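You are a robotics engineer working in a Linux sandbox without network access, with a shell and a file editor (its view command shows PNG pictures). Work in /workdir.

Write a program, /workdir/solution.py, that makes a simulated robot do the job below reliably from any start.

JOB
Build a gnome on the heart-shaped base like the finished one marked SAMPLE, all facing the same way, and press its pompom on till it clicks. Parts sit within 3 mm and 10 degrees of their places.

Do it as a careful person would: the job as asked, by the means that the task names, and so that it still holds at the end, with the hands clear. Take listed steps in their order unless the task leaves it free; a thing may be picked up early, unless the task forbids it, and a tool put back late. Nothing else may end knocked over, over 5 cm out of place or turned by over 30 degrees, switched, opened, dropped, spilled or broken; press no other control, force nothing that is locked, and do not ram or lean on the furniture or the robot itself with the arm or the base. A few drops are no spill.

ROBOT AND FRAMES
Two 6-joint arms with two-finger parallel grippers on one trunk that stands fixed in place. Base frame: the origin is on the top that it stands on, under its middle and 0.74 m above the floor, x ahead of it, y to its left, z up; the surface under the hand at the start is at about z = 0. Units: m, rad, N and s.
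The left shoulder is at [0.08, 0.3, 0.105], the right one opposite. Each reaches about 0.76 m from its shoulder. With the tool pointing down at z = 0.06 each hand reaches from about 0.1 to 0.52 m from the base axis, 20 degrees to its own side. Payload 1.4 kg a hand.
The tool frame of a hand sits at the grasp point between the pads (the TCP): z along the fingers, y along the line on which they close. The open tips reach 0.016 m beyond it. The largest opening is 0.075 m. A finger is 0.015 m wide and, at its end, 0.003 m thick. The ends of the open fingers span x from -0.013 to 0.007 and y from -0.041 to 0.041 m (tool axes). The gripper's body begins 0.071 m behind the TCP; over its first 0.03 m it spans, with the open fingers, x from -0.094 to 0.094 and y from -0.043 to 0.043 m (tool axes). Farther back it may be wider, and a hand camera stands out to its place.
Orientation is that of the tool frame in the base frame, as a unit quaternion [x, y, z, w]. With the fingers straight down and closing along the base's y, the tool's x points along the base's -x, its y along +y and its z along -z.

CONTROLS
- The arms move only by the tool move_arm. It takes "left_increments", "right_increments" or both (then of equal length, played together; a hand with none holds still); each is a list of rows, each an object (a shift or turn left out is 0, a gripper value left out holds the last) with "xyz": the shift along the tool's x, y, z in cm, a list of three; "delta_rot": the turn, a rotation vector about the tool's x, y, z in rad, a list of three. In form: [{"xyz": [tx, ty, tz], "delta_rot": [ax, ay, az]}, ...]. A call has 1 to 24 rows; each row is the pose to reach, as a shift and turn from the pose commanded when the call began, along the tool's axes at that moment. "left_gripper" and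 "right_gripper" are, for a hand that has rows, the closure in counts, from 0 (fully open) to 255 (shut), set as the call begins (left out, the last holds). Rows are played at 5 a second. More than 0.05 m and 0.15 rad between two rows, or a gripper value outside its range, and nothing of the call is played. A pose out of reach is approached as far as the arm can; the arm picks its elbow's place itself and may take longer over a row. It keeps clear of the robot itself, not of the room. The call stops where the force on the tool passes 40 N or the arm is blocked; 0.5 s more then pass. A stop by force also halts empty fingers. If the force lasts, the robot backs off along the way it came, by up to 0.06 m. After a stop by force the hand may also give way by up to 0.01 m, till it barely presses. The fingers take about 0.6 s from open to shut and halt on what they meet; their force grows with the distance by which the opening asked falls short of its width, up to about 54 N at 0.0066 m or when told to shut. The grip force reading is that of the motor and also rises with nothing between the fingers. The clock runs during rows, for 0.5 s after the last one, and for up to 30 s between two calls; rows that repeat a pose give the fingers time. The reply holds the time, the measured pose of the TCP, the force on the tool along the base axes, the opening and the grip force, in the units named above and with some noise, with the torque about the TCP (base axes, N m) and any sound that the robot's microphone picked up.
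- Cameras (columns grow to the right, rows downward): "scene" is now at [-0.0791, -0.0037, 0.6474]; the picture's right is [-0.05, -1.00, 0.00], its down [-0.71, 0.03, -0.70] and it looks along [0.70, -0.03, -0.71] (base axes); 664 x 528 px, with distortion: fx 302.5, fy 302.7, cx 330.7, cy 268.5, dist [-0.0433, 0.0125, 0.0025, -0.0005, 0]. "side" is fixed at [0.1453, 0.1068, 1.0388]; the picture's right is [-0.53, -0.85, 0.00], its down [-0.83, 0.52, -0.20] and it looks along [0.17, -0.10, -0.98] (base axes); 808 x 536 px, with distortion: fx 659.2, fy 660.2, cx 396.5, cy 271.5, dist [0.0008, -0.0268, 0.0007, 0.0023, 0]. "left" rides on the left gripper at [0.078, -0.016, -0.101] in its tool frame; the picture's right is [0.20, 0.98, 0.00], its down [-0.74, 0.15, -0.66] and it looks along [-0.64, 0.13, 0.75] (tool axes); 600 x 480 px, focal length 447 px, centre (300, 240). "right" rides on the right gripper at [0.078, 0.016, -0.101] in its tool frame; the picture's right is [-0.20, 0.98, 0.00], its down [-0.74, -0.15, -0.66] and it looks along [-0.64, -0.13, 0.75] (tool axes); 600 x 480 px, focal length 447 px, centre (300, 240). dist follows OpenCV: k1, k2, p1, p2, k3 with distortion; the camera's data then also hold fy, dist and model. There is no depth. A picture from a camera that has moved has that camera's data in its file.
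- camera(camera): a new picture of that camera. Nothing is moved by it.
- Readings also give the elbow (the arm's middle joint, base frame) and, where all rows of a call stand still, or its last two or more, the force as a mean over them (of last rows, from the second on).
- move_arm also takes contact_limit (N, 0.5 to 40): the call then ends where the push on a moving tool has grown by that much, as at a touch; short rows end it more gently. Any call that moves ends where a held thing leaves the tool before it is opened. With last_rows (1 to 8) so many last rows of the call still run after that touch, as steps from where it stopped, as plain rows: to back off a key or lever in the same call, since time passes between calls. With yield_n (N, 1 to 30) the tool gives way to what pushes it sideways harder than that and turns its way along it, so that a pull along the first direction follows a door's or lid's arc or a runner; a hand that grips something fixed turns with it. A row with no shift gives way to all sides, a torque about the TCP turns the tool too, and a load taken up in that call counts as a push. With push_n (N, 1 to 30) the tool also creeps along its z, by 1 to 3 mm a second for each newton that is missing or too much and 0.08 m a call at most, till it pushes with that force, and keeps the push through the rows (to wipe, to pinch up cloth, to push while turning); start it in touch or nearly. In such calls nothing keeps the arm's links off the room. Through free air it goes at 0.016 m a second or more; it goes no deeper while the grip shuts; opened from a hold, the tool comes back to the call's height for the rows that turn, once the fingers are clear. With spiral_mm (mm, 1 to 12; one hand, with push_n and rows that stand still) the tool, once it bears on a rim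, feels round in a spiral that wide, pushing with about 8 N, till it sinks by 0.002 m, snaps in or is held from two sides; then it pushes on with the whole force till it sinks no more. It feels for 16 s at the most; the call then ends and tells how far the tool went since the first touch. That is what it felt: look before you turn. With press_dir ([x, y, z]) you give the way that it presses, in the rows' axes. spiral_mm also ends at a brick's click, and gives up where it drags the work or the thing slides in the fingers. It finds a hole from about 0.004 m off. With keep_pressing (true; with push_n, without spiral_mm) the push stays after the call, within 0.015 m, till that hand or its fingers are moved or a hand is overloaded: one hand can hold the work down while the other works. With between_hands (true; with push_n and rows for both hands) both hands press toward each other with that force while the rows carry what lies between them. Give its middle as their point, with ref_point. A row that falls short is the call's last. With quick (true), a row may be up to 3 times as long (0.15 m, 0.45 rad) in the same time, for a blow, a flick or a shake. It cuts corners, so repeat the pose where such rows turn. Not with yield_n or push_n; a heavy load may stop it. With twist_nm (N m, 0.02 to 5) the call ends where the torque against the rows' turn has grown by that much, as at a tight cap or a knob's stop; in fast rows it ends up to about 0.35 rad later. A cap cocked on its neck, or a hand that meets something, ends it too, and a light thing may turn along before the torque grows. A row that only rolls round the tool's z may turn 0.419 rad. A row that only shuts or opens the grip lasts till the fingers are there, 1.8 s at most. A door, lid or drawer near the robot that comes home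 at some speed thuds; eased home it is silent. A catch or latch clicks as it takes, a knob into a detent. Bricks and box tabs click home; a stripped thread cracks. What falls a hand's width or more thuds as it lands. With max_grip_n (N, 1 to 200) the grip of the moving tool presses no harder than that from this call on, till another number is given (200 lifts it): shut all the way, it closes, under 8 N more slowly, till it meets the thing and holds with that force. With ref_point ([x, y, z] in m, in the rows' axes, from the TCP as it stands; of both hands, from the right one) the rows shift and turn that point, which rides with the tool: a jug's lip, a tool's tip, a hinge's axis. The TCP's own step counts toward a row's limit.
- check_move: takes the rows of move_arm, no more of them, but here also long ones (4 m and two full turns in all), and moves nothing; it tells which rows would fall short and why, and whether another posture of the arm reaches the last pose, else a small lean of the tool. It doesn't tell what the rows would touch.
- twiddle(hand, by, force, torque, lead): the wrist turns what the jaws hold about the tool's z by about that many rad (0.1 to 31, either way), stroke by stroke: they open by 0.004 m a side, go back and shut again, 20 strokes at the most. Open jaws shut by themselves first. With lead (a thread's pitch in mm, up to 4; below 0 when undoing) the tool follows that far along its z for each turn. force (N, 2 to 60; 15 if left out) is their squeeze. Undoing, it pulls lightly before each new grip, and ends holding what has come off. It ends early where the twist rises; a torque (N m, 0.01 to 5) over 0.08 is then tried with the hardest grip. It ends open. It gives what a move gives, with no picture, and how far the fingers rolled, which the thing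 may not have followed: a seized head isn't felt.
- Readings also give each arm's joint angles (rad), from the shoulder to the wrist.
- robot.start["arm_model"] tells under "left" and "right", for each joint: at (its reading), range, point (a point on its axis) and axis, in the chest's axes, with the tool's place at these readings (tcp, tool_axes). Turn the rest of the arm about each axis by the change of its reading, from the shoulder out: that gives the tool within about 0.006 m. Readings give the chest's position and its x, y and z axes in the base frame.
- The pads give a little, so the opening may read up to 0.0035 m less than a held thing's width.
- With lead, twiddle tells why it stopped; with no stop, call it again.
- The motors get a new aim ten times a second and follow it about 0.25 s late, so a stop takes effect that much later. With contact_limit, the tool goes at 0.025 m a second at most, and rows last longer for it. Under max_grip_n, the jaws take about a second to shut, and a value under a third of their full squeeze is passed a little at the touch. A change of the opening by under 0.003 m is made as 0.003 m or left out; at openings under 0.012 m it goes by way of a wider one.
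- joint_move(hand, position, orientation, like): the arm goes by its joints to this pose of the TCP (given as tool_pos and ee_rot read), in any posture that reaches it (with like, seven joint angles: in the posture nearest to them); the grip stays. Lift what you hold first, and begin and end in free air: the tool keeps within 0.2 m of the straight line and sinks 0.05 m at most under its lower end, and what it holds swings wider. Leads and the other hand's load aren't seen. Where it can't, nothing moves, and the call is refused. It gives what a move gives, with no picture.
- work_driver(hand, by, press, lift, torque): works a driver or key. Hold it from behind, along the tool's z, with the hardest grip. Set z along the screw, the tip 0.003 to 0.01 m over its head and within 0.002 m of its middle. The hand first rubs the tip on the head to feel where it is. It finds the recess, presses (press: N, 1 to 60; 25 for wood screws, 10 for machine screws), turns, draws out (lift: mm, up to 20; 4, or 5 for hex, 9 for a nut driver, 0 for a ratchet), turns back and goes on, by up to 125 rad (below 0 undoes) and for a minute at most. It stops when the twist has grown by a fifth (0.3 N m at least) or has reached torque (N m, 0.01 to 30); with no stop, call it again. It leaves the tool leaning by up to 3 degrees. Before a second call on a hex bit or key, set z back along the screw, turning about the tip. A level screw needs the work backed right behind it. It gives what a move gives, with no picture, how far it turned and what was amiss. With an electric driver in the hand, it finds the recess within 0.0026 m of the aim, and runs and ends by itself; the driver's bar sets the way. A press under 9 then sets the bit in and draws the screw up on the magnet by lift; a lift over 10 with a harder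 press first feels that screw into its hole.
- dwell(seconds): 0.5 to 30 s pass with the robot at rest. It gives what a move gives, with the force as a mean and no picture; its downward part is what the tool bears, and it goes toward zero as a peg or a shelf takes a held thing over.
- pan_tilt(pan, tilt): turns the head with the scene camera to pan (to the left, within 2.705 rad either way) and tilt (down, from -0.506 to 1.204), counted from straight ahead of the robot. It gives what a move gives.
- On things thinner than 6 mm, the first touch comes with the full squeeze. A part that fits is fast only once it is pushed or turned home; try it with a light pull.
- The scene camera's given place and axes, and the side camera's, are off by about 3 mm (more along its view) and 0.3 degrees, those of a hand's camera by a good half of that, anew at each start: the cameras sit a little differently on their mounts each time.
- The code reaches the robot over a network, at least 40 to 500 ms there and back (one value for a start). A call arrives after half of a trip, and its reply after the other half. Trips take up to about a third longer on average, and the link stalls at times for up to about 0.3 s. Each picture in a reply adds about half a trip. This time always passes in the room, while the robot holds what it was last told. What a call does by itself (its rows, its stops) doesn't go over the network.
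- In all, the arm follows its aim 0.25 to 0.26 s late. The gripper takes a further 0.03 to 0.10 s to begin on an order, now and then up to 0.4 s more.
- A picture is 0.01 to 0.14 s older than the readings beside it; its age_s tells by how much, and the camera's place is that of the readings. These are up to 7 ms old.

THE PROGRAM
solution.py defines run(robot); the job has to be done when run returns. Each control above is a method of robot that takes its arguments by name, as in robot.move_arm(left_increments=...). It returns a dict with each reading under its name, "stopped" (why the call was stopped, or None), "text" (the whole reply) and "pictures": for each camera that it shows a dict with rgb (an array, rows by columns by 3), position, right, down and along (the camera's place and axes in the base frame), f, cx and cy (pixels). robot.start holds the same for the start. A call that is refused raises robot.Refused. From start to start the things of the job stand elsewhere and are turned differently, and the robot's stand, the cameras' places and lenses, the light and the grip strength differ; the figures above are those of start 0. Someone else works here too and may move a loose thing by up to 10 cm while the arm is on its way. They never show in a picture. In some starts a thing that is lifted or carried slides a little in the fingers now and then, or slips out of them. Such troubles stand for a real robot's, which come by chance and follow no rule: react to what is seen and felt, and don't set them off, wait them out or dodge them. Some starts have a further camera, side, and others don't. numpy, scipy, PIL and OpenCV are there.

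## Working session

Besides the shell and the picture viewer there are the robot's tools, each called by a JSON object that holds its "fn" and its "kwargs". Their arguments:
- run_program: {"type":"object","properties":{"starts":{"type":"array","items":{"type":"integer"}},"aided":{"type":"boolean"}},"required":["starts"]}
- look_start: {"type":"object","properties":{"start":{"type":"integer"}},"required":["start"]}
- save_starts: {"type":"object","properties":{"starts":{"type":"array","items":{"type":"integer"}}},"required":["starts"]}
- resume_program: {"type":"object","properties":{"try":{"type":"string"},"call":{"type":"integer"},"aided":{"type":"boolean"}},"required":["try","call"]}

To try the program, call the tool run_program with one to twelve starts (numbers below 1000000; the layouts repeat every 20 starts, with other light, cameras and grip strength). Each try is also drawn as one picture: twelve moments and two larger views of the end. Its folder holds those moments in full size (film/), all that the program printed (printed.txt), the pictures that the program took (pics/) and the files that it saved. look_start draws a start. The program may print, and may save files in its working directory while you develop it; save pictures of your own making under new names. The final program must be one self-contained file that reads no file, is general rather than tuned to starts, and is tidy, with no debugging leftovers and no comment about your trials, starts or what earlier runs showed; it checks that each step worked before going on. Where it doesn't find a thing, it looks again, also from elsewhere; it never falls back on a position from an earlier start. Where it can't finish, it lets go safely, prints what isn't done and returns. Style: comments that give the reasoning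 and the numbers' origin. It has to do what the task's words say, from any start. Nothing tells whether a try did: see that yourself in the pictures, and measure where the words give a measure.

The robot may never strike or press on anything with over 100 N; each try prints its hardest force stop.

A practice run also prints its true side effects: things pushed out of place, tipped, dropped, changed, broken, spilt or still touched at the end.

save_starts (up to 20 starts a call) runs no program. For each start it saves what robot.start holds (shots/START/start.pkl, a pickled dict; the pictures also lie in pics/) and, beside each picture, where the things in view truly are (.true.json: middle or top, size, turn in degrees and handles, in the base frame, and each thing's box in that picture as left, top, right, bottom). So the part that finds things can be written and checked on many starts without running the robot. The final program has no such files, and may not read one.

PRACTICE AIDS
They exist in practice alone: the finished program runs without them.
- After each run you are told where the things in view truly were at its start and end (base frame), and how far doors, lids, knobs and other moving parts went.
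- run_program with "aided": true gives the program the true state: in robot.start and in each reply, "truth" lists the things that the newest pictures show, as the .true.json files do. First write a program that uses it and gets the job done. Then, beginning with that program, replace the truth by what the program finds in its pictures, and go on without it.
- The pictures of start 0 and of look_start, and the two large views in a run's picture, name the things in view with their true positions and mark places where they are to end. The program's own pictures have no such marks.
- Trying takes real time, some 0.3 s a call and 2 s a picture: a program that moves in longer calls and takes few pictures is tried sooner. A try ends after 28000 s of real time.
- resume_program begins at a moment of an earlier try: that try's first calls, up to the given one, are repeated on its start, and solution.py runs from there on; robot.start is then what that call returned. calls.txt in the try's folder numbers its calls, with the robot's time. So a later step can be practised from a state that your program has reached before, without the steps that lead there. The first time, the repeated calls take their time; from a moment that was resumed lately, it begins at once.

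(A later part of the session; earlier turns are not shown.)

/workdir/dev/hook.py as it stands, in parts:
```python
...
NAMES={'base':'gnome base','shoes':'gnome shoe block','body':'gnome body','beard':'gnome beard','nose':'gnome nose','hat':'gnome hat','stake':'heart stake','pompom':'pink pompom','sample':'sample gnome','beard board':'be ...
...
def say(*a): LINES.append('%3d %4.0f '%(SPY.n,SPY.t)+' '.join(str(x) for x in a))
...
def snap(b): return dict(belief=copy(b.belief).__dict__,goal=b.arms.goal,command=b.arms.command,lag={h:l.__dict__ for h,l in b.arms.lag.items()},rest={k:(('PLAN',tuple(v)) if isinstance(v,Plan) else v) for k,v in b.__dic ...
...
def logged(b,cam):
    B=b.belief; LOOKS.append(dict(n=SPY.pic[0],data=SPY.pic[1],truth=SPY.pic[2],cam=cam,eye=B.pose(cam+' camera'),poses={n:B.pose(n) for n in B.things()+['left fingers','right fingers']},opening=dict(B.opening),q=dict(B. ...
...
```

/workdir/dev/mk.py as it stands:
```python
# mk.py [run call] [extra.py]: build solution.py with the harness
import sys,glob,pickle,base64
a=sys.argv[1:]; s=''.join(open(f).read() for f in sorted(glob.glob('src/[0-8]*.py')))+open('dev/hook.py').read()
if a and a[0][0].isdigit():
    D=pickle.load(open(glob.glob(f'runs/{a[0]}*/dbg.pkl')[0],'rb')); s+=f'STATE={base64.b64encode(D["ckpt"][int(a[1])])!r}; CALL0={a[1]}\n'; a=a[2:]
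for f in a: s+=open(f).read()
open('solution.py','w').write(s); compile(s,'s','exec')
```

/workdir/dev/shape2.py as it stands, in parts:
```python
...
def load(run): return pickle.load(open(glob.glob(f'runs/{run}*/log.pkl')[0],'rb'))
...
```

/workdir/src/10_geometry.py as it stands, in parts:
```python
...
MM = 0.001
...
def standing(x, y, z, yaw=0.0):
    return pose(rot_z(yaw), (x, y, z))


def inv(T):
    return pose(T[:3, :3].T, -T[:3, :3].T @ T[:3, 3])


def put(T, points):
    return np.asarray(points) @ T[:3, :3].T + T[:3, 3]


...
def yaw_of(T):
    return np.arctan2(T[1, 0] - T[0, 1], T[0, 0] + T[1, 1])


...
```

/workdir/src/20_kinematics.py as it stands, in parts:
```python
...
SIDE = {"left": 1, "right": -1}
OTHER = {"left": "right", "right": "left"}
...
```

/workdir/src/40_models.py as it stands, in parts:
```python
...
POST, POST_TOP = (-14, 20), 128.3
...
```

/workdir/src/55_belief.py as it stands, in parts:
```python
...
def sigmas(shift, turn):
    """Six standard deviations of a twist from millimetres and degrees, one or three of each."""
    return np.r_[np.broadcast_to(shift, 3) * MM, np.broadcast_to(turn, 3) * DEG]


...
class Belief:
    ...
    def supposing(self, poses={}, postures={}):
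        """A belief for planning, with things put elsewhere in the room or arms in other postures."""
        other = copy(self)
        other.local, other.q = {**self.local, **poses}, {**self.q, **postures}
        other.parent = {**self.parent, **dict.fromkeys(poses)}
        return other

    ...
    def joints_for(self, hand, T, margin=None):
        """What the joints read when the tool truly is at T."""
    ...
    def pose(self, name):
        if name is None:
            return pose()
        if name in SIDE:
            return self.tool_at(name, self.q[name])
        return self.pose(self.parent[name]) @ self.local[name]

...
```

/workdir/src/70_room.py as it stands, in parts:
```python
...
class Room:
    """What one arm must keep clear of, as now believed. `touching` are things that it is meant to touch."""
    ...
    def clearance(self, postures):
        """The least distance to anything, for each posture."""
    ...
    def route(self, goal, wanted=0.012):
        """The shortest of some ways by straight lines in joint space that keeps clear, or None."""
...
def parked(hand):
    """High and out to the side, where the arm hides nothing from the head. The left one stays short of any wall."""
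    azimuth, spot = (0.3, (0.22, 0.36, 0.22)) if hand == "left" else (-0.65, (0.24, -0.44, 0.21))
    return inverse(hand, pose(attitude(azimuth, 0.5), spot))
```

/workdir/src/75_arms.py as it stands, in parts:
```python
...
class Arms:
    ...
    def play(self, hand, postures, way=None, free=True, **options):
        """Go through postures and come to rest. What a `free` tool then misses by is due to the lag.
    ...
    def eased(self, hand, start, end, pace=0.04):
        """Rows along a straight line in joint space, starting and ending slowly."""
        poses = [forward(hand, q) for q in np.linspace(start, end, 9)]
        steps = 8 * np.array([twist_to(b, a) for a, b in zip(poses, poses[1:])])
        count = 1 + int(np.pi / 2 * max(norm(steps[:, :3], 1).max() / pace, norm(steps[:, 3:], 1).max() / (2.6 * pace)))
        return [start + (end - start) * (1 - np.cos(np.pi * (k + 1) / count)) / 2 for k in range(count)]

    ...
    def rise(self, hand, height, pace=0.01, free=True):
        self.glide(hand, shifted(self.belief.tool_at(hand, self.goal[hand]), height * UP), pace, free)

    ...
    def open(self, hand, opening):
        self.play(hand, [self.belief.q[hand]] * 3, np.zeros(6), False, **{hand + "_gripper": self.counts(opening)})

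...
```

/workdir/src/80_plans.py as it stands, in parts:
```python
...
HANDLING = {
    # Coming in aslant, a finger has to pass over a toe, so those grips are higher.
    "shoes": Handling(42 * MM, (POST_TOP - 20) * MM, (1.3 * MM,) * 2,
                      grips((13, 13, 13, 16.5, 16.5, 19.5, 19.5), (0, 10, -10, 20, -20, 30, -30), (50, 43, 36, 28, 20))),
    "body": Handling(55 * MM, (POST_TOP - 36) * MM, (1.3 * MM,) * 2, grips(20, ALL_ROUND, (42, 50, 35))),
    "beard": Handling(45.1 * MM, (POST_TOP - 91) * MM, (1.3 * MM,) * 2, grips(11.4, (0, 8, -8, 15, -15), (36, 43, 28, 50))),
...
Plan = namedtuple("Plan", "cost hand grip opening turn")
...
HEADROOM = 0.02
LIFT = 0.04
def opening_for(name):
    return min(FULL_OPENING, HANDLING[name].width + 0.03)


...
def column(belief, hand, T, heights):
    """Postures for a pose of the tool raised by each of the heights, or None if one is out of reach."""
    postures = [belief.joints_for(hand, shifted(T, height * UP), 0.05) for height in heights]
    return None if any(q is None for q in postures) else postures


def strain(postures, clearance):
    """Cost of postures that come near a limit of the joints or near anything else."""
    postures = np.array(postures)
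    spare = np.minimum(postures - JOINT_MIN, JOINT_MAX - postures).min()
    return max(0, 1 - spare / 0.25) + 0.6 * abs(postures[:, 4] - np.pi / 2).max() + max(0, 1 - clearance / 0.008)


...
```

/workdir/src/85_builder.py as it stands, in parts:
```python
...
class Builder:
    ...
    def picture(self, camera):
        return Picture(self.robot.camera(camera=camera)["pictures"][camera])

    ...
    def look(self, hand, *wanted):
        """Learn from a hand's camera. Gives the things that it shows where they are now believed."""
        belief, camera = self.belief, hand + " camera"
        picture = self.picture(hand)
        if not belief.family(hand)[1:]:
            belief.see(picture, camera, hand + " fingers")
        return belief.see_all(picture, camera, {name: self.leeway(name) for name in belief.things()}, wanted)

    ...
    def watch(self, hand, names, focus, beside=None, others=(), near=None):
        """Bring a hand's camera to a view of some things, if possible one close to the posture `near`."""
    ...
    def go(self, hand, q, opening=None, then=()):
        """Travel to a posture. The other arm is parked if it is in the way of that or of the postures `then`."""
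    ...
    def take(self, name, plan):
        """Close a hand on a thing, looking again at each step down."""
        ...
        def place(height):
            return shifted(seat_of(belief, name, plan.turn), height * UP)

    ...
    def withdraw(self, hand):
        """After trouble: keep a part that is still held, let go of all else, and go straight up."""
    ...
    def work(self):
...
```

View /workdir/runs/029_start27/film/11_113s.png

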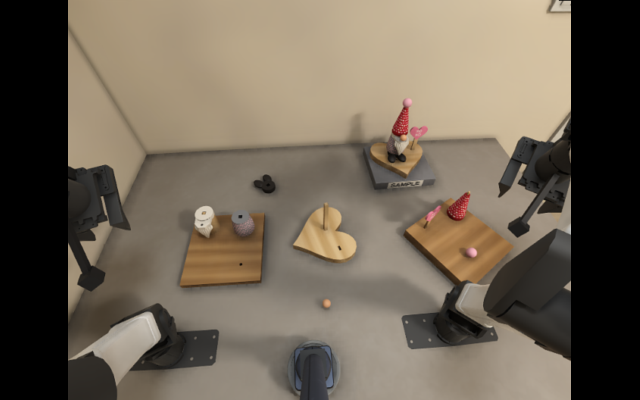

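```bash
cd /workdir; cat > dev/s_drop.py <<'E'
def truth_of(name):
    r=SPY.r.camera(camera='scene') if False else None
    for t in SPY.pic[2] or []:
        if t.get('name')==NAMES[name]: return t
def script(b,tag,name,a):
    B,A_=b.belief,b.arms; rng=np.random.default_rng(int(abs(SPY.start['left_wrist_force'][0]*100+SPY.start['right_tool_pos'][0]*1e4)))
    b.finish=lambda:None; b.work()
    for name in ('shoes','body','beard','nose','stake','hat','pompom'):
      try:
        best=[]
        for hand in SIDE:
            room=Room(B.supposing(postures={OTHER[hand]:parked(OTHER[hand])}),hand,opening_for(name))
            for cost,g in HANDLING[name].grips:
                ps=column(B,hand,B.pose(name)@g,(0,HEADROOM,LIFT))
                if ps and room.clearance(ps).min()>.0012: best.append(Plan(cost+strain(ps,.01)+abs(ps[0][5])/3,hand,g,opening_for(name),0))
        plan=min(best,key=lambda p:p.cost); hand=plan.hand; b.take(name,plan); A_.rise(hand,LIFT)
        post=put(B.pose('base'),np.array([*POST,0])*MM); z={'shoes':.15,'body':.15,'beard':.15,'nose':.12,'stake':.05,'hat':.15,'pompom':.22}[name]
        goal=None
        for az in (0,.3,-.3,.6,-.6,1,-1):
            T=standing(post[0]-.05*(name=='stake'),post[1]-.07*(name=='stake'),z,yaw_of(B.pose(name))+az-SIDE[hand]*.5)@inv(B.local[name]); goal=B.joints_for(hand,T,.05)
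            way=goal is not None and Room(B,hand).route(goal)
            if way: break
        rows=[]
        for q in way or []: rows+=A_.eased(hand,rows[-1] if rows else B.q[hand],q)
        k=int(rng.uniform(.15,.8)*len(rows))
        if k: A_.play(hand,rows[:k])
        at=B.pose(name)[:3,3]; del B.local[name]
        A_.play(hand,rows[k:k+4] or [B.q[hand]],**{hand+'_gripper':0}); b.withdraw(hand)
        for h in SIDE: b.go(h,parked(h))
        b.picture('scene'); logged(b,'scene'); LOOKS[-1]['before']=zlib.compress(pickle.dumps(('look',(name,),[],snap(b)))); t=truth_of(name)
        say('DROP',name,np.round(at*1000),t and {k:v for k,v in t.items() if k not in('name','box')})
        if not t: continue
        p=np.array(t['middle'])
        B.place(name,None,standing(p[0],p[1],max(0,p[2]-.02)),sigmas(1,1)); keep=B.local[name]
        hand='left' if p[1]>0 else 'right'; eye=None
        for k in range(2):
            B.local[name]=keep; b.watch(hand,[name],p,eye); del B.local[name]; b.look(hand); eye=B.pose(hand+' camera')[:3,3]
            LOOKS[-1]['before']=zlib.compress(pickle.dumps(('look',(name,),[],snap(b))))
        B.local[name]=keep; b.go(hand,parked(hand)); del B.local[name]
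      except (Trouble,ValueError) as e:
        for h in SIDE: b.withdraw(h)
E
python dev/mk.py dev/s_drop.py; python - <<'E'
import json,glob
print(open(glob.glob('/workdir/shots/0/pics/*scene.true.json')[0]).read()[:500])
E
```

```text
{"time_s": 0.0, "things": [{"name": "gnome base", "centre": [0.349, -0.103, 0.064], "size": [0.17, 0.154, 0.128], "yaw": 28.0, "tilt": 0, "foot_top_z": [0.0, 0.128], "box": [326, 300, 388, 361]}, {"name": "gnome shoe block", "centre": [0.297, 0.305, 0.023], "size": [0.056, 0.067, 0.016], "yaw": -90.0, "tilt": 0, "foot_top_z": [0.015, 0.031], "box": [179, 332, 205, 361]}, {"name": "gnome body", "centre": [0.395, 0.215, 0.043], "size": [0.055, 0.055, 0.055], "yaw": -90.0, "tilt": 0, "foot_top_z": 
```

```bash
cd /workdir; sed -i "s/t\['middle'\]/t['centre']/; s/say('DROP',name,np.round(at\*1000),t and {k:v for k,v in t.items() if k not in('name','box')})/say('DROP',name,np.round(at*1000),t and (t['centre'],t['yaw'],t['tilt']))/; s/for t in SPY.pic\[2\] or \[\]:/for t in (lambda x:x.get('things',[]) if isinstance(x,dict) else x or [])(SPY.pic[2]):/" dev/s_drop.py; python dev/mk.py dev/s_drop.py; python - <<'E'
import pickle
D=pickle.load(open('/workdir/runs/029_start0/dbg.pkl','rb')); print(str(D['looks'][0]['truth'])[:400])
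E
```

```text
[{'name': 'gnome base', 'centre': [0.349, -0.103, 0.064], 'size': [0.17, 0.154, 0.128], 'yaw': 28.0, 'tilt': 0, 'foot_top_z': [0.0, 0.128]}, {'name': 'gnome shoe block', 'centre': [0.297, 0.305, 0.023], 'size': [0.056, 0.067, 0.016], 'yaw': -90.0, 'tilt': 0, 'foot_top_z': [0.015, 0.031]}, {'name': 'gnome body', 'centre': [0.395, 0.215, 0.043], 'size': [0.055, 0.055, 0.055], 'yaw': -90.0, 'tilt': 0
```

{"fn": "run_program", "kwargs": {"starts": [2,3,5,7,10,12,13,16], "aided": true}}

```text
start 2: the program ran to its end; ended at 17 s after 5 calls; force stops 0; side effects: none; picture: runs/030_start2/film.png
truly, at the start (base frame, m): gnome base middle [0.307, -0.056, 0.064], turned -55.0 degrees; gnome shoe block middle [0.247, 0.355, 0.023], turned -90.0 degrees; gnome body middle [0.345, 0.265, 0.043], turned -90.0 degrees; gnome beard middle [0.345, 0.355, 0.052], turned -90.0 degrees; gnome nose middle [0.488, 0.102, 0.013], turned -131.0 degrees; gnome hat middle [0.311, -0.402, 0.075], turned -100.0 degrees; heart stake middle [0.347, -0.306, 0.054], turned -100.0 degrees; pink pompom middle [0.225, -0.311, 0.04], turned -100.0 degrees; beard board middle [0.295, 0.31, 0.041], turned -90.0 degrees; hat board middle [0.266, -0.338, 0.014], turned -100.0 degrees; sample gnome middle [0.54, -0.18, 0.121], turned -80.0 degrees
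truly, at the end (base frame, m): gnome base middle [0.307, -0.056, 0.064], turned -55.0 degrees; gnome shoe block middle [0.247, 0.355, 0.023], turned -90.0 degrees; gnome body middle [0.345, 0.265, 0.043], turned -90.0 degrees; gnome beard middle [0.345, 0.355, 0.052], turned -90.0 degrees; gnome nose middle [0.488, 0.102, 0.013], turned -131.0 degrees; gnome hat middle [0.311, -0.402, 0.075], turned -100.0 degrees; heart stake middle [0.347, -0.306, 0.054], turned -100.0 degrees; pink pompom middle [0.225, -0.311, 0.04], turned -100.0 degrees; beard board middle [0.295, 0.31, 0.041], turned -90.0 degrees; hat board middle [0.266, -0.338, 0.014], turned -100.0 degrees; sample gnome middle [0.54, -0.18, 0.121], turned -80.0 degrees
  5   17 Traceback py", line 1952, in run | script(BUILDER,*rest) | File "solution.py", line 1963, in script | b.finish=lambda:None; b.work() | File "solution.py", line 1849, in work | self.expect(hand, names[0]) | File "solution.py", line 1563, in expect | missing = set(names) - self.look(hand, *names) | if before: before(s,*a,**k) | File "solution.py", line 1922, in b_look | def b_look(b,hand,*w): BEFORE[0]=pickle.dumps(('look',w,[],snap(b))) | AttributeError: Can't get local object 'script.<locals>.<lambda>' |

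start 3: the program ran to its end; ended at 19 s after 5 calls; force stops 0; side effects: none; picture: runs/030_start3/film.png
truly, at the start (base frame, m): gnome base middle [0.315, -0.006, 0.064], turned -99.0 degrees; gnome shoe block middle [0.249, 0.313, 0.023], turned -92.0 degrees; gnome body middle [0.343, 0.22, 0.043], turned -92.0 degrees; gnome beard middle [0.347, 0.31, 0.052], turned -92.0 degrees; gnome nose middle [0.292, -0.146, 0.013], turned -110.0 degrees; gnome hat middle [0.342, -0.336, 0.075], turned -71.0 degrees; heart stake middle [0.328, -0.235, 0.054], turned -71.0 degrees; pink pompom middle [0.223, -0.297, 0.04], turned -71.0 degrees; beard board middle [0.295, 0.267, 0.041], turned -92.0 degrees; sample gnome middle [0.526, -0.265, 0.121], turned -74.0 degrees; hat board middle [0.273, -0.301, 0.014], turned -71.0 degrees
truly, at the end (base frame, m): gnome base middle [0.315, -0.006, 0.064], turned -99.0 degrees; gnome shoe block middle [0.249, 0.313, 0.023], turned -92.0 degrees; gnome body middle [0.343, 0.22, 0.043], turned -92.0 degrees; gnome beard middle [0.347, 0.31, 0.052], turned -92.0 degrees; gnome nose middle [0.292, -0.146, 0.013], turned -110.0 degrees; gnome hat middle [0.342, -0.336, 0.075], turned -71.0 degrees; heart stake middle [0.328, -0.235, 0.054], turned -71.0 degrees; pink pompom middle [0.223, -0.297, 0.04], turned -71.0 degrees; beard board middle [0.295, 0.267, 0.041], turned -92.0 degrees; hat board middle [0.273, -0.301, 0.014], turned -71.0 degrees; sample gnome middle [0.526, -0.265, 0.121], turned -74.0 degrees
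  5   18 Traceback py", line 1952, in run | script(BUILDER,*rest) | File "solution.py", line 1963, in script | b.finish=lambda:None; b.work() | File "solution.py", line 1849, in work | self.expect(hand, names[0]) | File "solution.py", line 1563, in expect | missing = set(names) - self.look(hand, *names) | if before: before(s,*a,**k) | File "solution.py", line 1922, in b_look | def b_look(b,hand,*w): BEFORE[0]=pickle.dumps(('look',w,[],snap(b))) | AttributeError: Can't get local object 'script.<locals>.<lambda>' |

start 5: the program ran to its end; ended at 20 s after 5 calls; force stops 0; side effects: none; picture: runs/030_start5/film.png
truly, at the start (base frame, m): gnome base middle [0.325, -0.072, 0.064], turned -139.0 degrees; gnome shoe block middle [0.297, 0.305, 0.023], turned -90.0 degrees; gnome body middle [0.395, 0.215, 0.043], turned -90.0 degrees; gnome beard middle [0.395, 0.305, 0.052], turned -90.0 degrees; gnome nose middle [0.294, 0.086, 0.013], turned -132.0 degrees; gnome hat middle [0.406, -0.359, 0.075], turned -75.0 degrees; heart stake middle [0.398, -0.258, 0.054], turned -75.0 degrees; pink pompom middle [0.289, -0.313, 0.04], turned -75.0 degrees; beard board middle [0.345, 0.26, 0.041], turned -90.0 degrees; hat board middle [0.338, -0.32, 0.014], turned -75.0 degrees; sample gnome middle [0.61, -0.22, 0.121], turned -69.0 degrees
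truly, at the end (base frame, m): gnome base middle [0.325, -0.072, 0.064], turned -139.0 degrees; gnome shoe block middle [0.297, 0.305, 0.023], turned -90.0 degrees; gnome body middle [0.395, 0.215, 0.043], turned -90.0 degrees; gnome beard middle [0.395, 0.305, 0.052], turned -90.0 degrees; gnome nose middle [0.294, 0.086, 0.013], turned -132.0 degrees; gnome hat middle [0.406, -0.359, 0.075], turned -75.0 degrees; heart stake middle [0.399, -0.257, 0.054], turned -75.0 degrees; pink pompom middle [0.289, -0.313, 0.04], turned -75.0 degrees; beard board middle [0.345, 0.26, 0.041], turned -90.0 degrees; hat board middle [0.338, -0.32, 0.014], turned -75.0 degrees
  5   20 Traceback py", line 1952, in run | script(BUILDER,*rest) | File "solution.py", line 1963, in script | b.finish=lambda:None; b.work() | File "solution.py", line 1849, in work | self.expect(hand, names[0]) | File "solution.py", line 1563, in expect | missing = set(names) - self.look(hand, *names) | if before: before(s,*a,**k) | File "solution.py", line 1922, in b_look | def b_look(b,hand,*w): BEFORE[0]=pickle.dumps(('look',w,[],snap(b))) | AttributeError: Can't get local object 'script.<locals>.<lambda>' |

start 7: the program ran to its end; ended at 18 s after 5 calls; force stops 0; side effects: none; picture: runs/030_start7/film.png
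truly, at the start (base frame, m): gnome base middle [0.305, -0.038, 0.064], turned -158.0 degrees; gnome shoe block middle [0.247, 0.255, 0.023], turned -90.0 degrees; gnome body middle [0.345, 0.165, 0.043], turned -90.0 degrees; gnome beard middle [0.345, 0.255, 0.052], turned -90.0 degrees; gnome nose middle [0.13, -0.036, 0.013], turned -146.0 degrees; gnome hat middle [0.342, -0.411, 0.075], turned -58.0 degrees; heart stake middle [0.306, -0.316, 0.054], turned -58.0 degrees; pink pompom middle [0.217, -0.4, 0.04], turned -58.0 degrees; hat board middle [0.266, -0.393, 0.014], turned -58.0 degrees; beard board middle [0.295, 0.21, 0.041], turned -90.0 degrees; sample gnome middle [0.557, -0.306, 0.121], turned -88.0 degrees
truly, at the end (base frame, m): gnome base middle [0.305, -0.038, 0.064], turned -158.0 degrees; gnome shoe block middle [0.247, 0.255, 0.023], turned -90.0 degrees; gnome body middle [0.345, 0.165, 0.043], turned -90.0 degrees; gnome beard middle [0.345, 0.255, 0.052], turned -90.0 degrees; gnome nose middle [0.13, -0.036, 0.013], turned -146.0 degrees; gnome hat middle [0.342, -0.411, 0.075], turned -58.0 degrees; heart stake middle [0.306, -0.316, 0.054], turned -58.0 degrees; pink pompom middle [0.217, -0.4, 0.04], turned -58.0 degrees; beard board middle [0.295, 0.21, 0.041], turned -90.0 degrees; hat board middle [0.266, -0.393, 0.014], turned -58.0 degrees; sample gnome middle [0.557, -0.306, 0.121], turned -88.0 degrees
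  5   18 Traceback py", line 1952, in run | script(BUILDER,*rest) | File "solution.py", line 1963, in script | b.finish=lambda:None; b.work() | File "solution.py", line 1849, in work | self.expect(hand, names[0]) | File "solution.py", line 1563, in expect | missing = set(names) - self.look(hand, *names) | if before: before(s,*a,**k) | File "solution.py", line 1922, in b_look | def b_look(b,hand,*w): BEFORE[0]=pickle.dumps(('look',w,[],snap(b))) | AttributeError: Can't get local object 'script.<locals>.<lambda>' |

start 10: the program ran to its end; ended at 19 s after 5 calls; force stops 0; side effects: none; picture: runs/030_start10/film.png
truly, at the start (base frame, m): gnome base middle [0.25, -0.113, 0.064], turned -67.0 degrees; gnome shoe block middle [0.255, 0.315, 0.023], turned -96.0 degrees; gnome body middle [0.342, 0.215, 0.043], turned -96.0 degrees; gnome beard middle [0.352, 0.304, 0.052], turned -96.0 degrees; gnome nose middle [0.238, 0.226, 0.02], turned -96.0 degrees; gnome hat middle [0.354, -0.448, 0.075], turned -88.0 degrees; heart stake middle [0.371, -0.348, 0.054], turned -88.0 degrees; pink pompom middle [0.252, -0.376, 0.04], turned -88.0 degrees; beard board middle [0.297, 0.265, 0.041], turned -96.0 degrees; sample gnome middle [0.507, -0.238, 0.121], turned -91.0 degrees; hat board middle [0.298, -0.395, 0.014], turned -88.0 degrees
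truly, at the end (base frame, m): gnome base middle [0.25, -0.113, 0.064], turned -67.0 degrees; gnome shoe block middle [0.296, 0.279, 0.023], turned -90.0 degrees; gnome body middle [0.342, 0.215, 0.043], turned -96.0 degrees; gnome beard middle [0.352, 0.304, 0.052], turned -96.0 degrees; gnome nose middle [0.238, 0.226, 0.02], turned -96.0 degrees; gnome hat middle [0.354, -0.448, 0.075], turned -88.0 degrees; heart stake middle [0.371, -0.348, 0.054], turned -88.0 degrees; pink pompom middle [0.252, -0.376, 0.04], turned -88.0 degrees; beard board middle [0.297, 0.265, 0.041], turned -96.0 degrees; hat board middle [0.298, -0.395, 0.014], turned -88.0 degrees; sample gnome middle [0.507, -0.238, 0.121], turned -91.0 degrees
  5   18 Traceback py", line 1952, in run | script(BUILDER,*rest) | File "solution.py", line 1963, in script | b.finish=lambda:None; b.work() | File "solution.py", line 1849, in work | self.expect(hand, names[0]) | File "solution.py", line 1563, in expect | missing = set(names) - self.look(hand, *names) | if before: before(s,*a,**k) | File "solution.py", line 1922, in b_look | def b_look(b,hand,*w): BEFORE[0]=pickle.dumps(('look',w,[],snap(b))) | AttributeError: Can't get local object 'script.<locals>.<lambda>' |

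start 12: the program ran to its end; ended at 18 s after 5 calls; force stops 0; side effects: none; picture: runs/030_start12/film.png
truly, at the start (base frame, m): gnome base middle [0.341, -0.064, 0.064], turned 152.0 degrees; gnome shoe block middle [0.297, 0.305, 0.023], turned -90.0 degrees; gnome body middle [0.395, 0.215, 0.043], turned -90.0 degrees; gnome beard middle [0.395, 0.305, 0.052], turned -90.0 degrees; gnome nose middle [0.175, 0.1, 0.013], turned 146.0 degrees; gnome hat middle [0.383, -0.371, 0.075], turned -101.0 degrees; heart stake middle [0.421, -0.276, 0.054], turned -101.0 degrees; pink pompom middle [0.299, -0.278, 0.04], turned -101.0 degrees; beard board middle [0.345, 0.26, 0.041], turned -90.0 degrees; hat board middle [0.34, -0.306, 0.014], turned -101.0 degrees; sample gnome middle [0.604, -0.189, 0.121], turned -94.0 degrees
truly, at the end (base frame, m): gnome base middle [0.341, -0.064, 0.064], turned 152.0 degrees; gnome shoe block middle [0.297, 0.305, 0.023], turned -90.0 degrees; gnome body middle [0.395, 0.215, 0.043], turned -90.0 degrees; gnome beard middle [0.395, 0.305, 0.052], turned -90.0 degrees; gnome nose middle [0.175, 0.1, 0.013], turned 146.0 degrees; gnome hat middle [0.383, -0.371, 0.075], turned -101.0 degrees; heart stake middle [0.421, -0.276, 0.054], turned -101.0 degrees; pink pompom middle [0.299, -0.278, 0.04], turned -101.0 degrees; beard board middle [0.345, 0.26, 0.041], turned -90.0 degrees; hat board middle [0.34, -0.306, 0.014], turned -101.0 degrees
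  5   18 Traceback py", line 1952, in run | script(BUILDER,*rest) | File "solution.py", line 1963, in script | b.finish=lambda:None; b.work() | File "solution.py", line 1849, in work | self.expect(hand, names[0]) | File "solution.py", line 1563, in expect | missing = set(names) - self.look(hand, *names) | if before: before(s,*a,**k) | File "solution.py", line 1922, in b_look | def b_look(b,hand,*w): BEFORE[0]=pickle.dumps(('look',w,[],snap(b))) | AttributeError: Can't get local object 'script.<locals>.<lambda>' |

start 13: the program ran to its end; ended at 18 s after 5 calls; force stops 0; side effects: none; picture: runs/030_start13/film.png
truly, at the start (base frame, m): gnome base middle [0.316, 0.003, 0.064], turned 49.0 degrees; gnome shoe block middle [0.297, 0.355, 0.023], turned -90.0 degrees; gnome body middle [0.395, 0.265, 0.043], turned -90.0 degrees; gnome beard middle [0.395, 0.355, 0.052], turned -90.0 degrees; gnome nose middle [0.196, 0.176, 0.013], turned 39.0 degrees; gnome hat middle [0.382, -0.32, 0.075], turned -81.0 degrees; heart stake middle [0.387, -0.219, 0.054], turned -81.0 degrees; pink pompom middle [0.272, -0.261, 0.04], turned -81.0 degrees; beard board middle [0.345, 0.31, 0.041], turned -90.0 degrees; hat board middle [0.32, -0.274, 0.014], turned -81.0 degrees; sample gnome middle [0.564, -0.187, 0.121], turned -84.0 degrees
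truly, at the end (base frame, m): gnome base middle [0.316, 0.003, 0.064], turned 49.0 degrees; gnome shoe block middle [0.297, 0.355, 0.023], turned -90.0 degrees; gnome body middle [0.395, 0.265, 0.043], turned -90.0 degrees; gnome beard middle [0.395, 0.355, 0.052], turned -90.0 degrees; gnome nose middle [0.196, 0.176, 0.013], turned 39.0 degrees; gnome hat middle [0.382, -0.32, 0.075], turned -81.0 degrees; heart stake middle [0.387, -0.219, 0.054], turned -81.0 degrees; pink pompom middle [0.272, -0.261, 0.04], turned -81.0 degrees; beard board middle [0.345, 0.31, 0.041], turned -90.0 degrees; hat board middle [0.32, -0.274, 0.014], turned -81.0 degrees
  5   18 Traceback py", line 1952, in run | script(BUILDER,*rest) | File "solution.py", line 1963, in script | b.finish=lambda:None; b.work() | File "solution.py", line 1849, in work | self.expect(hand, names[0]) | File "solution.py", line 1563, in expect | missing = set(names) - self.look(hand, *names) | if before: before(s,*a,**k) | File "solution.py", line 1922, in b_look | def b_look(b,hand,*w): BEFORE[0]=pickle.dumps(('look',w,[],snap(b))) | AttributeError: Can't get local object 'script.<locals>.<lambda>' |

start 16: the program ran to its end; ended at 19 s after 5 calls; force stops 0; side effects: none; picture: runs/030_start16/film.png
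truly, at the start (base frame, m): gnome base middle [0.353, -0.159, 0.064], turned 67.0 degrees; gnome shoe block middle [0.296, 0.261, 0.023], turned -102.0 degrees; gnome body middle [0.373, 0.152, 0.043], turned -102.0 degrees; gnome beard middle [0.392, 0.24, 0.052], turned -102.0 degrees; gnome nose middle [0.31, -0.012, 0.013], turned 117.0 degrees; gnome hat middle [0.397, -0.489, 0.075], turned -95.0 degrees; heart stake middle [0.424, -0.391, 0.054], turned -95.0 degrees; pink pompom middle [0.303, -0.406, 0.04], turned -95.0 degrees; beard board middle [0.333, 0.207, 0.041], turned -102.0 degrees; hat board middle [0.347, -0.429, 0.014], turned -95.0 degrees; sample gnome middle [0.621, -0.215, 0.121], turned -84.0 degrees
truly, at the end (base frame, m): gnome base middle [0.353, -0.159, 0.064], turned 67.0 degrees; gnome shoe block middle [0.296, 0.261, 0.023], turned -102.0 degrees; gnome body middle [0.373, 0.152, 0.043], turned -102.0 degrees; gnome beard middle [0.392, 0.24, 0.052], turned -102.0 degrees; gnome nose middle [0.31, -0.012, 0.013], turned 117.0 degrees; gnome hat middle [0.397, -0.489, 0.075], turned -95.0 degrees; heart stake middle [0.424, -0.391, 0.054], turned -95.0 degrees; pink pompom middle [0.303, -0.406, 0.04], turned -95.0 degrees; beard board middle [0.333, 0.207, 0.041], turned -102.0 degrees; hat board middle [0.347, -0.429, 0.014], turned -95.0 degrees
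  5   19 Traceback py", line 1952, in run | script(BUILDER,*rest) | File "solution.py", line 1963, in script | b.finish=lambda:None; b.work() | File "solution.py", line 1849, in work | self.expect(hand, names[0]) | File "solution.py", line 1563, in expect | missing = set(names) - self.look(hand, *names) | if before: before(s,*a,**k) | File "solution.py", line 1922, in b_look | def b_look(b,hand,*w): BEFORE[0]=pickle.dumps(('look',w,[],snap(b))) | AttributeError: Can't get local object 'script.<locals>.<lambda>' |
```

```bash
cd /workdir; ls; wc -l src/*; ls dev; cat dev/s_drop.py; cat dev/mk.py; cat dev/hook.py
```

```text
bak
dev
pics
runs
shots
solution.py
src
start0
v
  105 src/10_geometry.py
   86 src/20_kinematics.py
  108 src/30_solids.py
   98 src/40_models.py
  217 src/50_edges.py
  288 src/55_belief.py
  144 src/60_search.py
  137 src/70_room.py
  182 src/75_arms.py
  161 src/80_plans.py
  347 src/85_builder.py
 1873 total
a1.py
a2.py
a3.py
a4.py
a5.py
a6.py
a7.py
c1.py
c2.py
c3.py
c4.py
c5.py
c6.py
c7.py
cal.pkl
cams.pkl
crop.py
e1.py
e10.py
e2.py
e3.py
e4.py
e5.py
e6.py
e7.py
e8.py
e9.py
first.py
hook.py
kin0.py
lag.pkl
lagdata.py
lg.sh
lib0.py
m1.py
m2.py
mk.py
mont.py
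mv.py
off.py
ov.py
p.py
par_left.pkl
par_right.pkl
r1.py
reach.py
refit.py
rp.py
s_a.py
s_drop.py
s_on.py
shape.py
shape2.py
sheet.py
slides.py
t1.py
t10.py
t11.py
t12.py
t13.py
t14.py
t15.py
t16.py
t17.py
t18.py
t19.py
t2.py
t20.py
t21.py
t22.py
t23.py
t24.py
t25.py
t3.py
t4.py
t5.py
t6.py
t7.py
t8.py
t9.py
tab.py
vis0.py
walls.py
wide.py
def truth_of(name):
    r=SPY.r.camera(camera='scene') if False else None
    for t in (lambda x:x.get('things',[]) if isinstance(x,dict) else x or [])(SPY.pic[2]):
        if t.get('name')==NAMES[name]: return t
def script(b,tag,name,a):
    B,A_=b.belief,b.arms; rng=np.random.default_rng(int(abs(SPY.start['left_wrist_force'][0]*100+SPY.start['right_tool_pos'][0]*1e4)))
    b.finish=lambda:None; b.work()
    for name in ('shoes','body','beard','nose','stake','hat','pompom'):
      try:
        best=[]
        for hand in SIDE:
            room=Room(B.supposing(postures={OTHER[hand]:parked(OTHER[hand])}),hand,opening_for(name))
            for cost,g in HANDLING[name].grips:
                ps=column(B,hand,B.pose(name)@g,(0,HEADROOM,LIFT))
                if ps and room.clearance(ps).min()>.0012: best.append(Plan(cost+strain(ps,.01)+abs(ps[0][5])/3,hand,g,opening_for(name),0))
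        plan=min(best,key=lambda p:p.cost); hand=plan.hand; b.take(name,plan); A_.rise(hand,LIFT)
        post=put(B.pose('base'),np.array([*POST,0])*MM); z={'shoes':.15,'body':.15,'beard':.15,'nose':.12,'stake':.05,'hat':.15,'pompom':.22}[name]
        goal=None
        for az in (0,.3,-.3,.6,-.6,1,-1):
            T=standing(post[0]-.05*(name=='stake'),post[1]-.07*(name=='stake'),z,yaw_of(B.pose(name))+az-SIDE[hand]*.5)@inv(B.local[name]); goal=B.joints_for(hand,T,.05)
            way=goal is not None and Room(B,hand).route(goal)
            if way: break
        rows=[]
        for q in way or []: rows+=A_.eased(hand,rows[-1] if rows else B.q[hand],q)
        k=int(rng.uniform(.15,.8)*len(rows))
        if k: A_.play(hand,rows[:k])
        at=B.pose(name)[:3,3]; del B.local[name]
        A_.play(hand,rows[k:k+4] or [B.q[hand]],**{hand+'_gripper':0}); b.withdraw(hand)
        for h in SIDE: b.go(h,parked(h))
        b.picture('scene'); logged(b,'scene'); LOOKS[-1]['before']=zlib.compress(pickle.dumps(('look',(name,),[],snap(b)))); t=truth_of(name)
        say('DROP',name,np.round(at*1000),t and (t['centre'],t['yaw'],t['tilt']))
        if not t: continue
        p=np.array(t['centre'])
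        B.place(name,None,standing(p[0],p[1],max(0,p[2]-.02)),sigmas(1,1)); keep=B.local[name]
        hand='left' if p[1]>0 else 'right'; eye=None
        for k in range(2):
            B.local[name]=keep; b.watch(hand,[name],p,eye); del B.local[name]; b.look(hand); eye=B.pose(hand+' camera')[:3,3]
            LOOKS[-1]['before']=zlib.compress(pickle.dumps(('look',(name,),[],snap(b))))
        B.local[name]=keep; b.go(hand,parked(hand)); del B.local[name]
      except (Trouble,ValueError) as e:
        for h in SIDE: b.withdraw(h)
# mk.py [run call] [extra.py]: build solution.py with the harness
import sys,glob,pickle,base64
a=sys.argv[1:]; s=''.join(open(f).read() for f in sorted(glob.glob('src/[0-8]*.py')))+open('dev/hook.py').read()
if a and a[0][0].isdigit():
    D=pickle.load(open(glob.glob(f'runs/{a[0]}*/dbg.pkl')[0],'rb')); s+=f'STATE={base64.b64encode(D["ckpt"][int(a[1])])!r}; CALL0={a[1]}\n'; a=a[2:]
for f in a: s+=open(f).read()
open('solution.py','w').write(s); compile(s,'s','exec')
# ---- development harness
import pickle, traceback, time, base64, zlib
np.set_printoptions(precision=1,suppress=True,linewidth=200,floatmode='fixed')
NAMES={'base':'gnome base','shoes':'gnome shoe block','body':'gnome body','beard':'gnome beard','nose':'gnome nose','hat':'gnome hat','stake':'heart stake','pompom':'pink pompom','sample':'sample gnome','beard board':'beard board','hat board':'hat board'}
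class Spy:
    def __init__(s,robot): s.r=robot; s.start=robot.start; s.Refused=robot.Refused; s.n=CALL0; s.last=None; s.pic=None; s.t=0
    def __getattr__(s,k):
        def f(**a):
            s.n+=1; r=getattr(s.r,k)(**a); s.last=r; s.t=r.get('clock',s.t)
            if k=='move_arm': MOVES.append((s.n,a,{x:y for x,y in r.items() if x not in('pictures','truth','text')}))
            if k=='camera': PICS.append(s.n); s.pic=(s.n,{x:y for x,y in r['pictures'][a['camera']].items() if x!='rgb'},r.get('truth'))
            if r.get('stopped') or r.get('heard'): say('!!',r.get('stopped') or '',r.get('heard') or '')
            return r
        return f
MOVES=[]; LOOKS=[]; PICS=[]; LINES=[]; SEEN=[]; CALL0=0; STATE=None; CKPT={}; DEPTH=[0]
def say(*a): LINES.append('%3d %4.0f '%(SPY.n,SPY.t)+' '.join(str(x) for x in a))
_absorb=Belief.absorb; _see=Belief.see
def absorb(s,H,m,n): s._m=m; _absorb(s,H,m,n)
def see(s,pic,cam,name,moved_by=None):
    s._m=None; s._w=0; r=_see(s,pic,cam,name,moved_by); m=s._m; w=s._w; del s._m,s._w
    s.__dict__.setdefault('_seen',[]).append(f"{name.replace(' fingers','F').replace(' board','B')}:"+(f'{m.quality:.2f}/{m.count}/{m.surprise:.0f}'+(f'!{w:.1f}' if w else '') if r else 'X')); NSEE[0]+=1
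    return r
NSEE=[0]; BEFORE=[None]
def seen(B):
    o=B.__dict__.pop('_seen',[]); o+=['(retried)']*(NSEE[0]>len(o)); NSEE[0]=0; return o
_loosen=Belief.loosen
def loosen(s,n,sg):
    if n in s.local and hasattr(s,'_w'): s._w=sg[0]*1000
    _loosen(s,n,sg)
Belief.loosen=loosen; Belief.absorb=absorb; Belief.see=see
def snap(b): return dict(belief=copy(b.belief).__dict__,goal=b.arms.goal,command=b.arms.command,lag={h:l.__dict__ for h,l in b.arms.lag.items()},rest={k:(('PLAN',tuple(v)) if isinstance(v,Plan) else v) for k,v in b.__dict__.items() if k not in('robot','belief','arms','lens','picture')})
def held_miss(b):
    B=b.belief; o=''
    for n in SEAT:
        if n in B.local and B.parent[n] in SIDE and SEAT[n][0] in B.local:
            S=seat_of(B,n); e=twist_to(B.pose(n),S)
            if norm(e[:2])<.02: o+=f' [{n} xy {(S[:3,:3].T@e[:3])[:2]*1000} z {e[2]*1000:.1f} (entry{(e[2]-HANDLING[n].entry)*1000:+.1f}) rot {S[:3,:3].T@e[3:]/DEG}]'
    return o
def wrapm(cls,name,before=None,after=None):
    f=getattr(cls,name)
    def g(s,*a,**k):
        if before: before(s,*a,**k)
        r=f(s,*a,**k)
        if after: after(s,r,*a,**k)
        return r
    setattr(cls,name,g)
def logged(b,cam):
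    B=b.belief; LOOKS.append(dict(n=SPY.pic[0],data=SPY.pic[1],truth=SPY.pic[2],cam=cam,eye=B.pose(cam+' camera'),poses={n:B.pose(n) for n in B.things()+['left fingers','right fingers']},opening=dict(B.opening),q=dict(B.q)))
def b_look(b,hand,*w): BEFORE[0]=pickle.dumps(('look',w,[],snap(b)))
def a_look(b,r,hand,*w):
    logged(b,hand); S=seen(b.belief); say('look',hand[0],'MISSING' if set(w)-r else '',*S,held_miss(b))
    if set(w)-r or SPY.n<14 or any(x in ' '.join(S) for x in(':X','!2','!4','!3','retried')): LOOKS[-1]['before']=zlib.compress(BEFORE[0])
def a_survey(b,r,*a): logged(b,'scene'); say('survey','wall %.3f'%b.belief.wall,*seen(b.belief),' '.join('%s:%d,%d,%d/%d'%(n.replace(' board','B'),*np.round(b.belief.pose(n)[:3,3]*1000),round(yaw_of(b.belief.pose(n))/DEG)) for n in b.belief.things()))
def a_send(A,r,hand,postures,way=None,free=True,**o):
    MOVES[-1][2].update(goal=postures[-1],way=way,lag=A.lag[hand].values.copy()); B=A.belief; e=twist_to(forward(hand,B.q[hand]),forward(hand,postures[-1]))
    say('  move',hand[0],len(postures) if way is None else ''.join('-.+'[int(w)+1] for w in way),'at',np.round(B.pose(hand)[:3,3]*1000).astype(int),'err',e[:3]*1000,'F',A.reply[hand+'_wrist_force'],'w %.1f'%(B.opening[hand]*1000),held_miss(BUILDER))
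def b_take(b,name,plan):
    R=plan.grip[:3,:3]; say('== take',name,plan.hand,'cost %.1f az %.0f pitch %.0f turn %.0f'%(plan.cost,wrap(np.arctan2(R[1,2],R[0,2])-np.pi/2)/DEG,np.arccos(-R[2,2])/DEG,plan.turn/DEG))
def ckpt(tag):
    def f(b,name=None,*a): CKPT[SPY.n]=zlib.compress(pickle.dumps((tag,name,[tuple(x) for x in a],snap(b)))); say('== CKPT',tag,name)
    return f
wrapm(Builder,'look',b_look,a_look); wrapm(Builder,'survey',after=a_survey); wrapm(Arms,'play',after=a_send); wrapm(Builder,'take',before=b_take)
wrapm(Builder,'insert',before=ckpt('insert')); wrapm(Builder,'arrange',before=ckpt('arrange'))
_ti=Trouble.__init__
def ti(s,*a): _ti(s,*a); say('TROUBLE',*a)
Trouble.__init__=ti
def restore(blob):
    tag,name,a,S=pickle.loads(zlib.decompress(base64.b64decode(blob))); b=Builder.__new__(Builder); b.robot=SPY
    b.belief=Belief.__new__(Belief); b.belief.views={}; b.belief.wall=.6; b.belief.__dict__.update(S['belief']); b.arms=Arms.__new__(Arms); b.arms.__dict__.update(robot=SPY,belief=b.belief,reply=SPY.start,goal=S['goal'],command=S['command'],lag={h:Lag(h) for h in SIDE}); [b.arms.lag[h].__dict__.update(S['lag'][h] if 'hand' in S['lag'][h] else dict(way=S['lag'][h]['way'])) for h in SIDE]
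    b.__dict__.update({k:(Plan(*v[1]) if isinstance(v,tuple) and v and isinstance(v[0],str) and v[0]=='PLAN' else v) for k,v in S['rest'].items()}); v=Picture(dict(rgb=np.zeros((480,600,3),np.uint8),f=447,cx=300,cy=240,right=[1,0,0],down=[0,1,0],along=[0,0,1],position=[0,0,0])); b.lens=dict(left=v,right=v)
    return b,tag,name,[Plan(*x) for x in a]
def script(b,tag,name,a): b.build()
def run(robot):
    global SPY,BUILDER
    SPY=Spy(robot); np.seterr(all='ignore')
    try:
        if STATE: BUILDER,*rest=restore(STATE)
        else: BUILDER,rest=Builder(SPY),(None,None,None)
        script(BUILDER,*rest)
    except Exception: say('Traceback',' | '.join(l.strip() for l in traceback.format_exc().split('\n') if '^' not in l and '~' not in l and 'in g' not in l and 'r=f(' not in l)[-500:])
    finally:
        open('log.txt','w').write('\n'.join(LINES)+'\n'); pickle.dump(dict(moves=MOVES,start={x:y for x,y in robot.start.items() if x not in('pictures','truth','text')},pics=PICS,looks=LOOKS,ckpt=CKPT),open('dbg.pkl','wb'))
        print('\n'.join(l for l in LINES if 'TROUBLE' in l or 'Traceback' in l or '!!' in l)[-700:])
```

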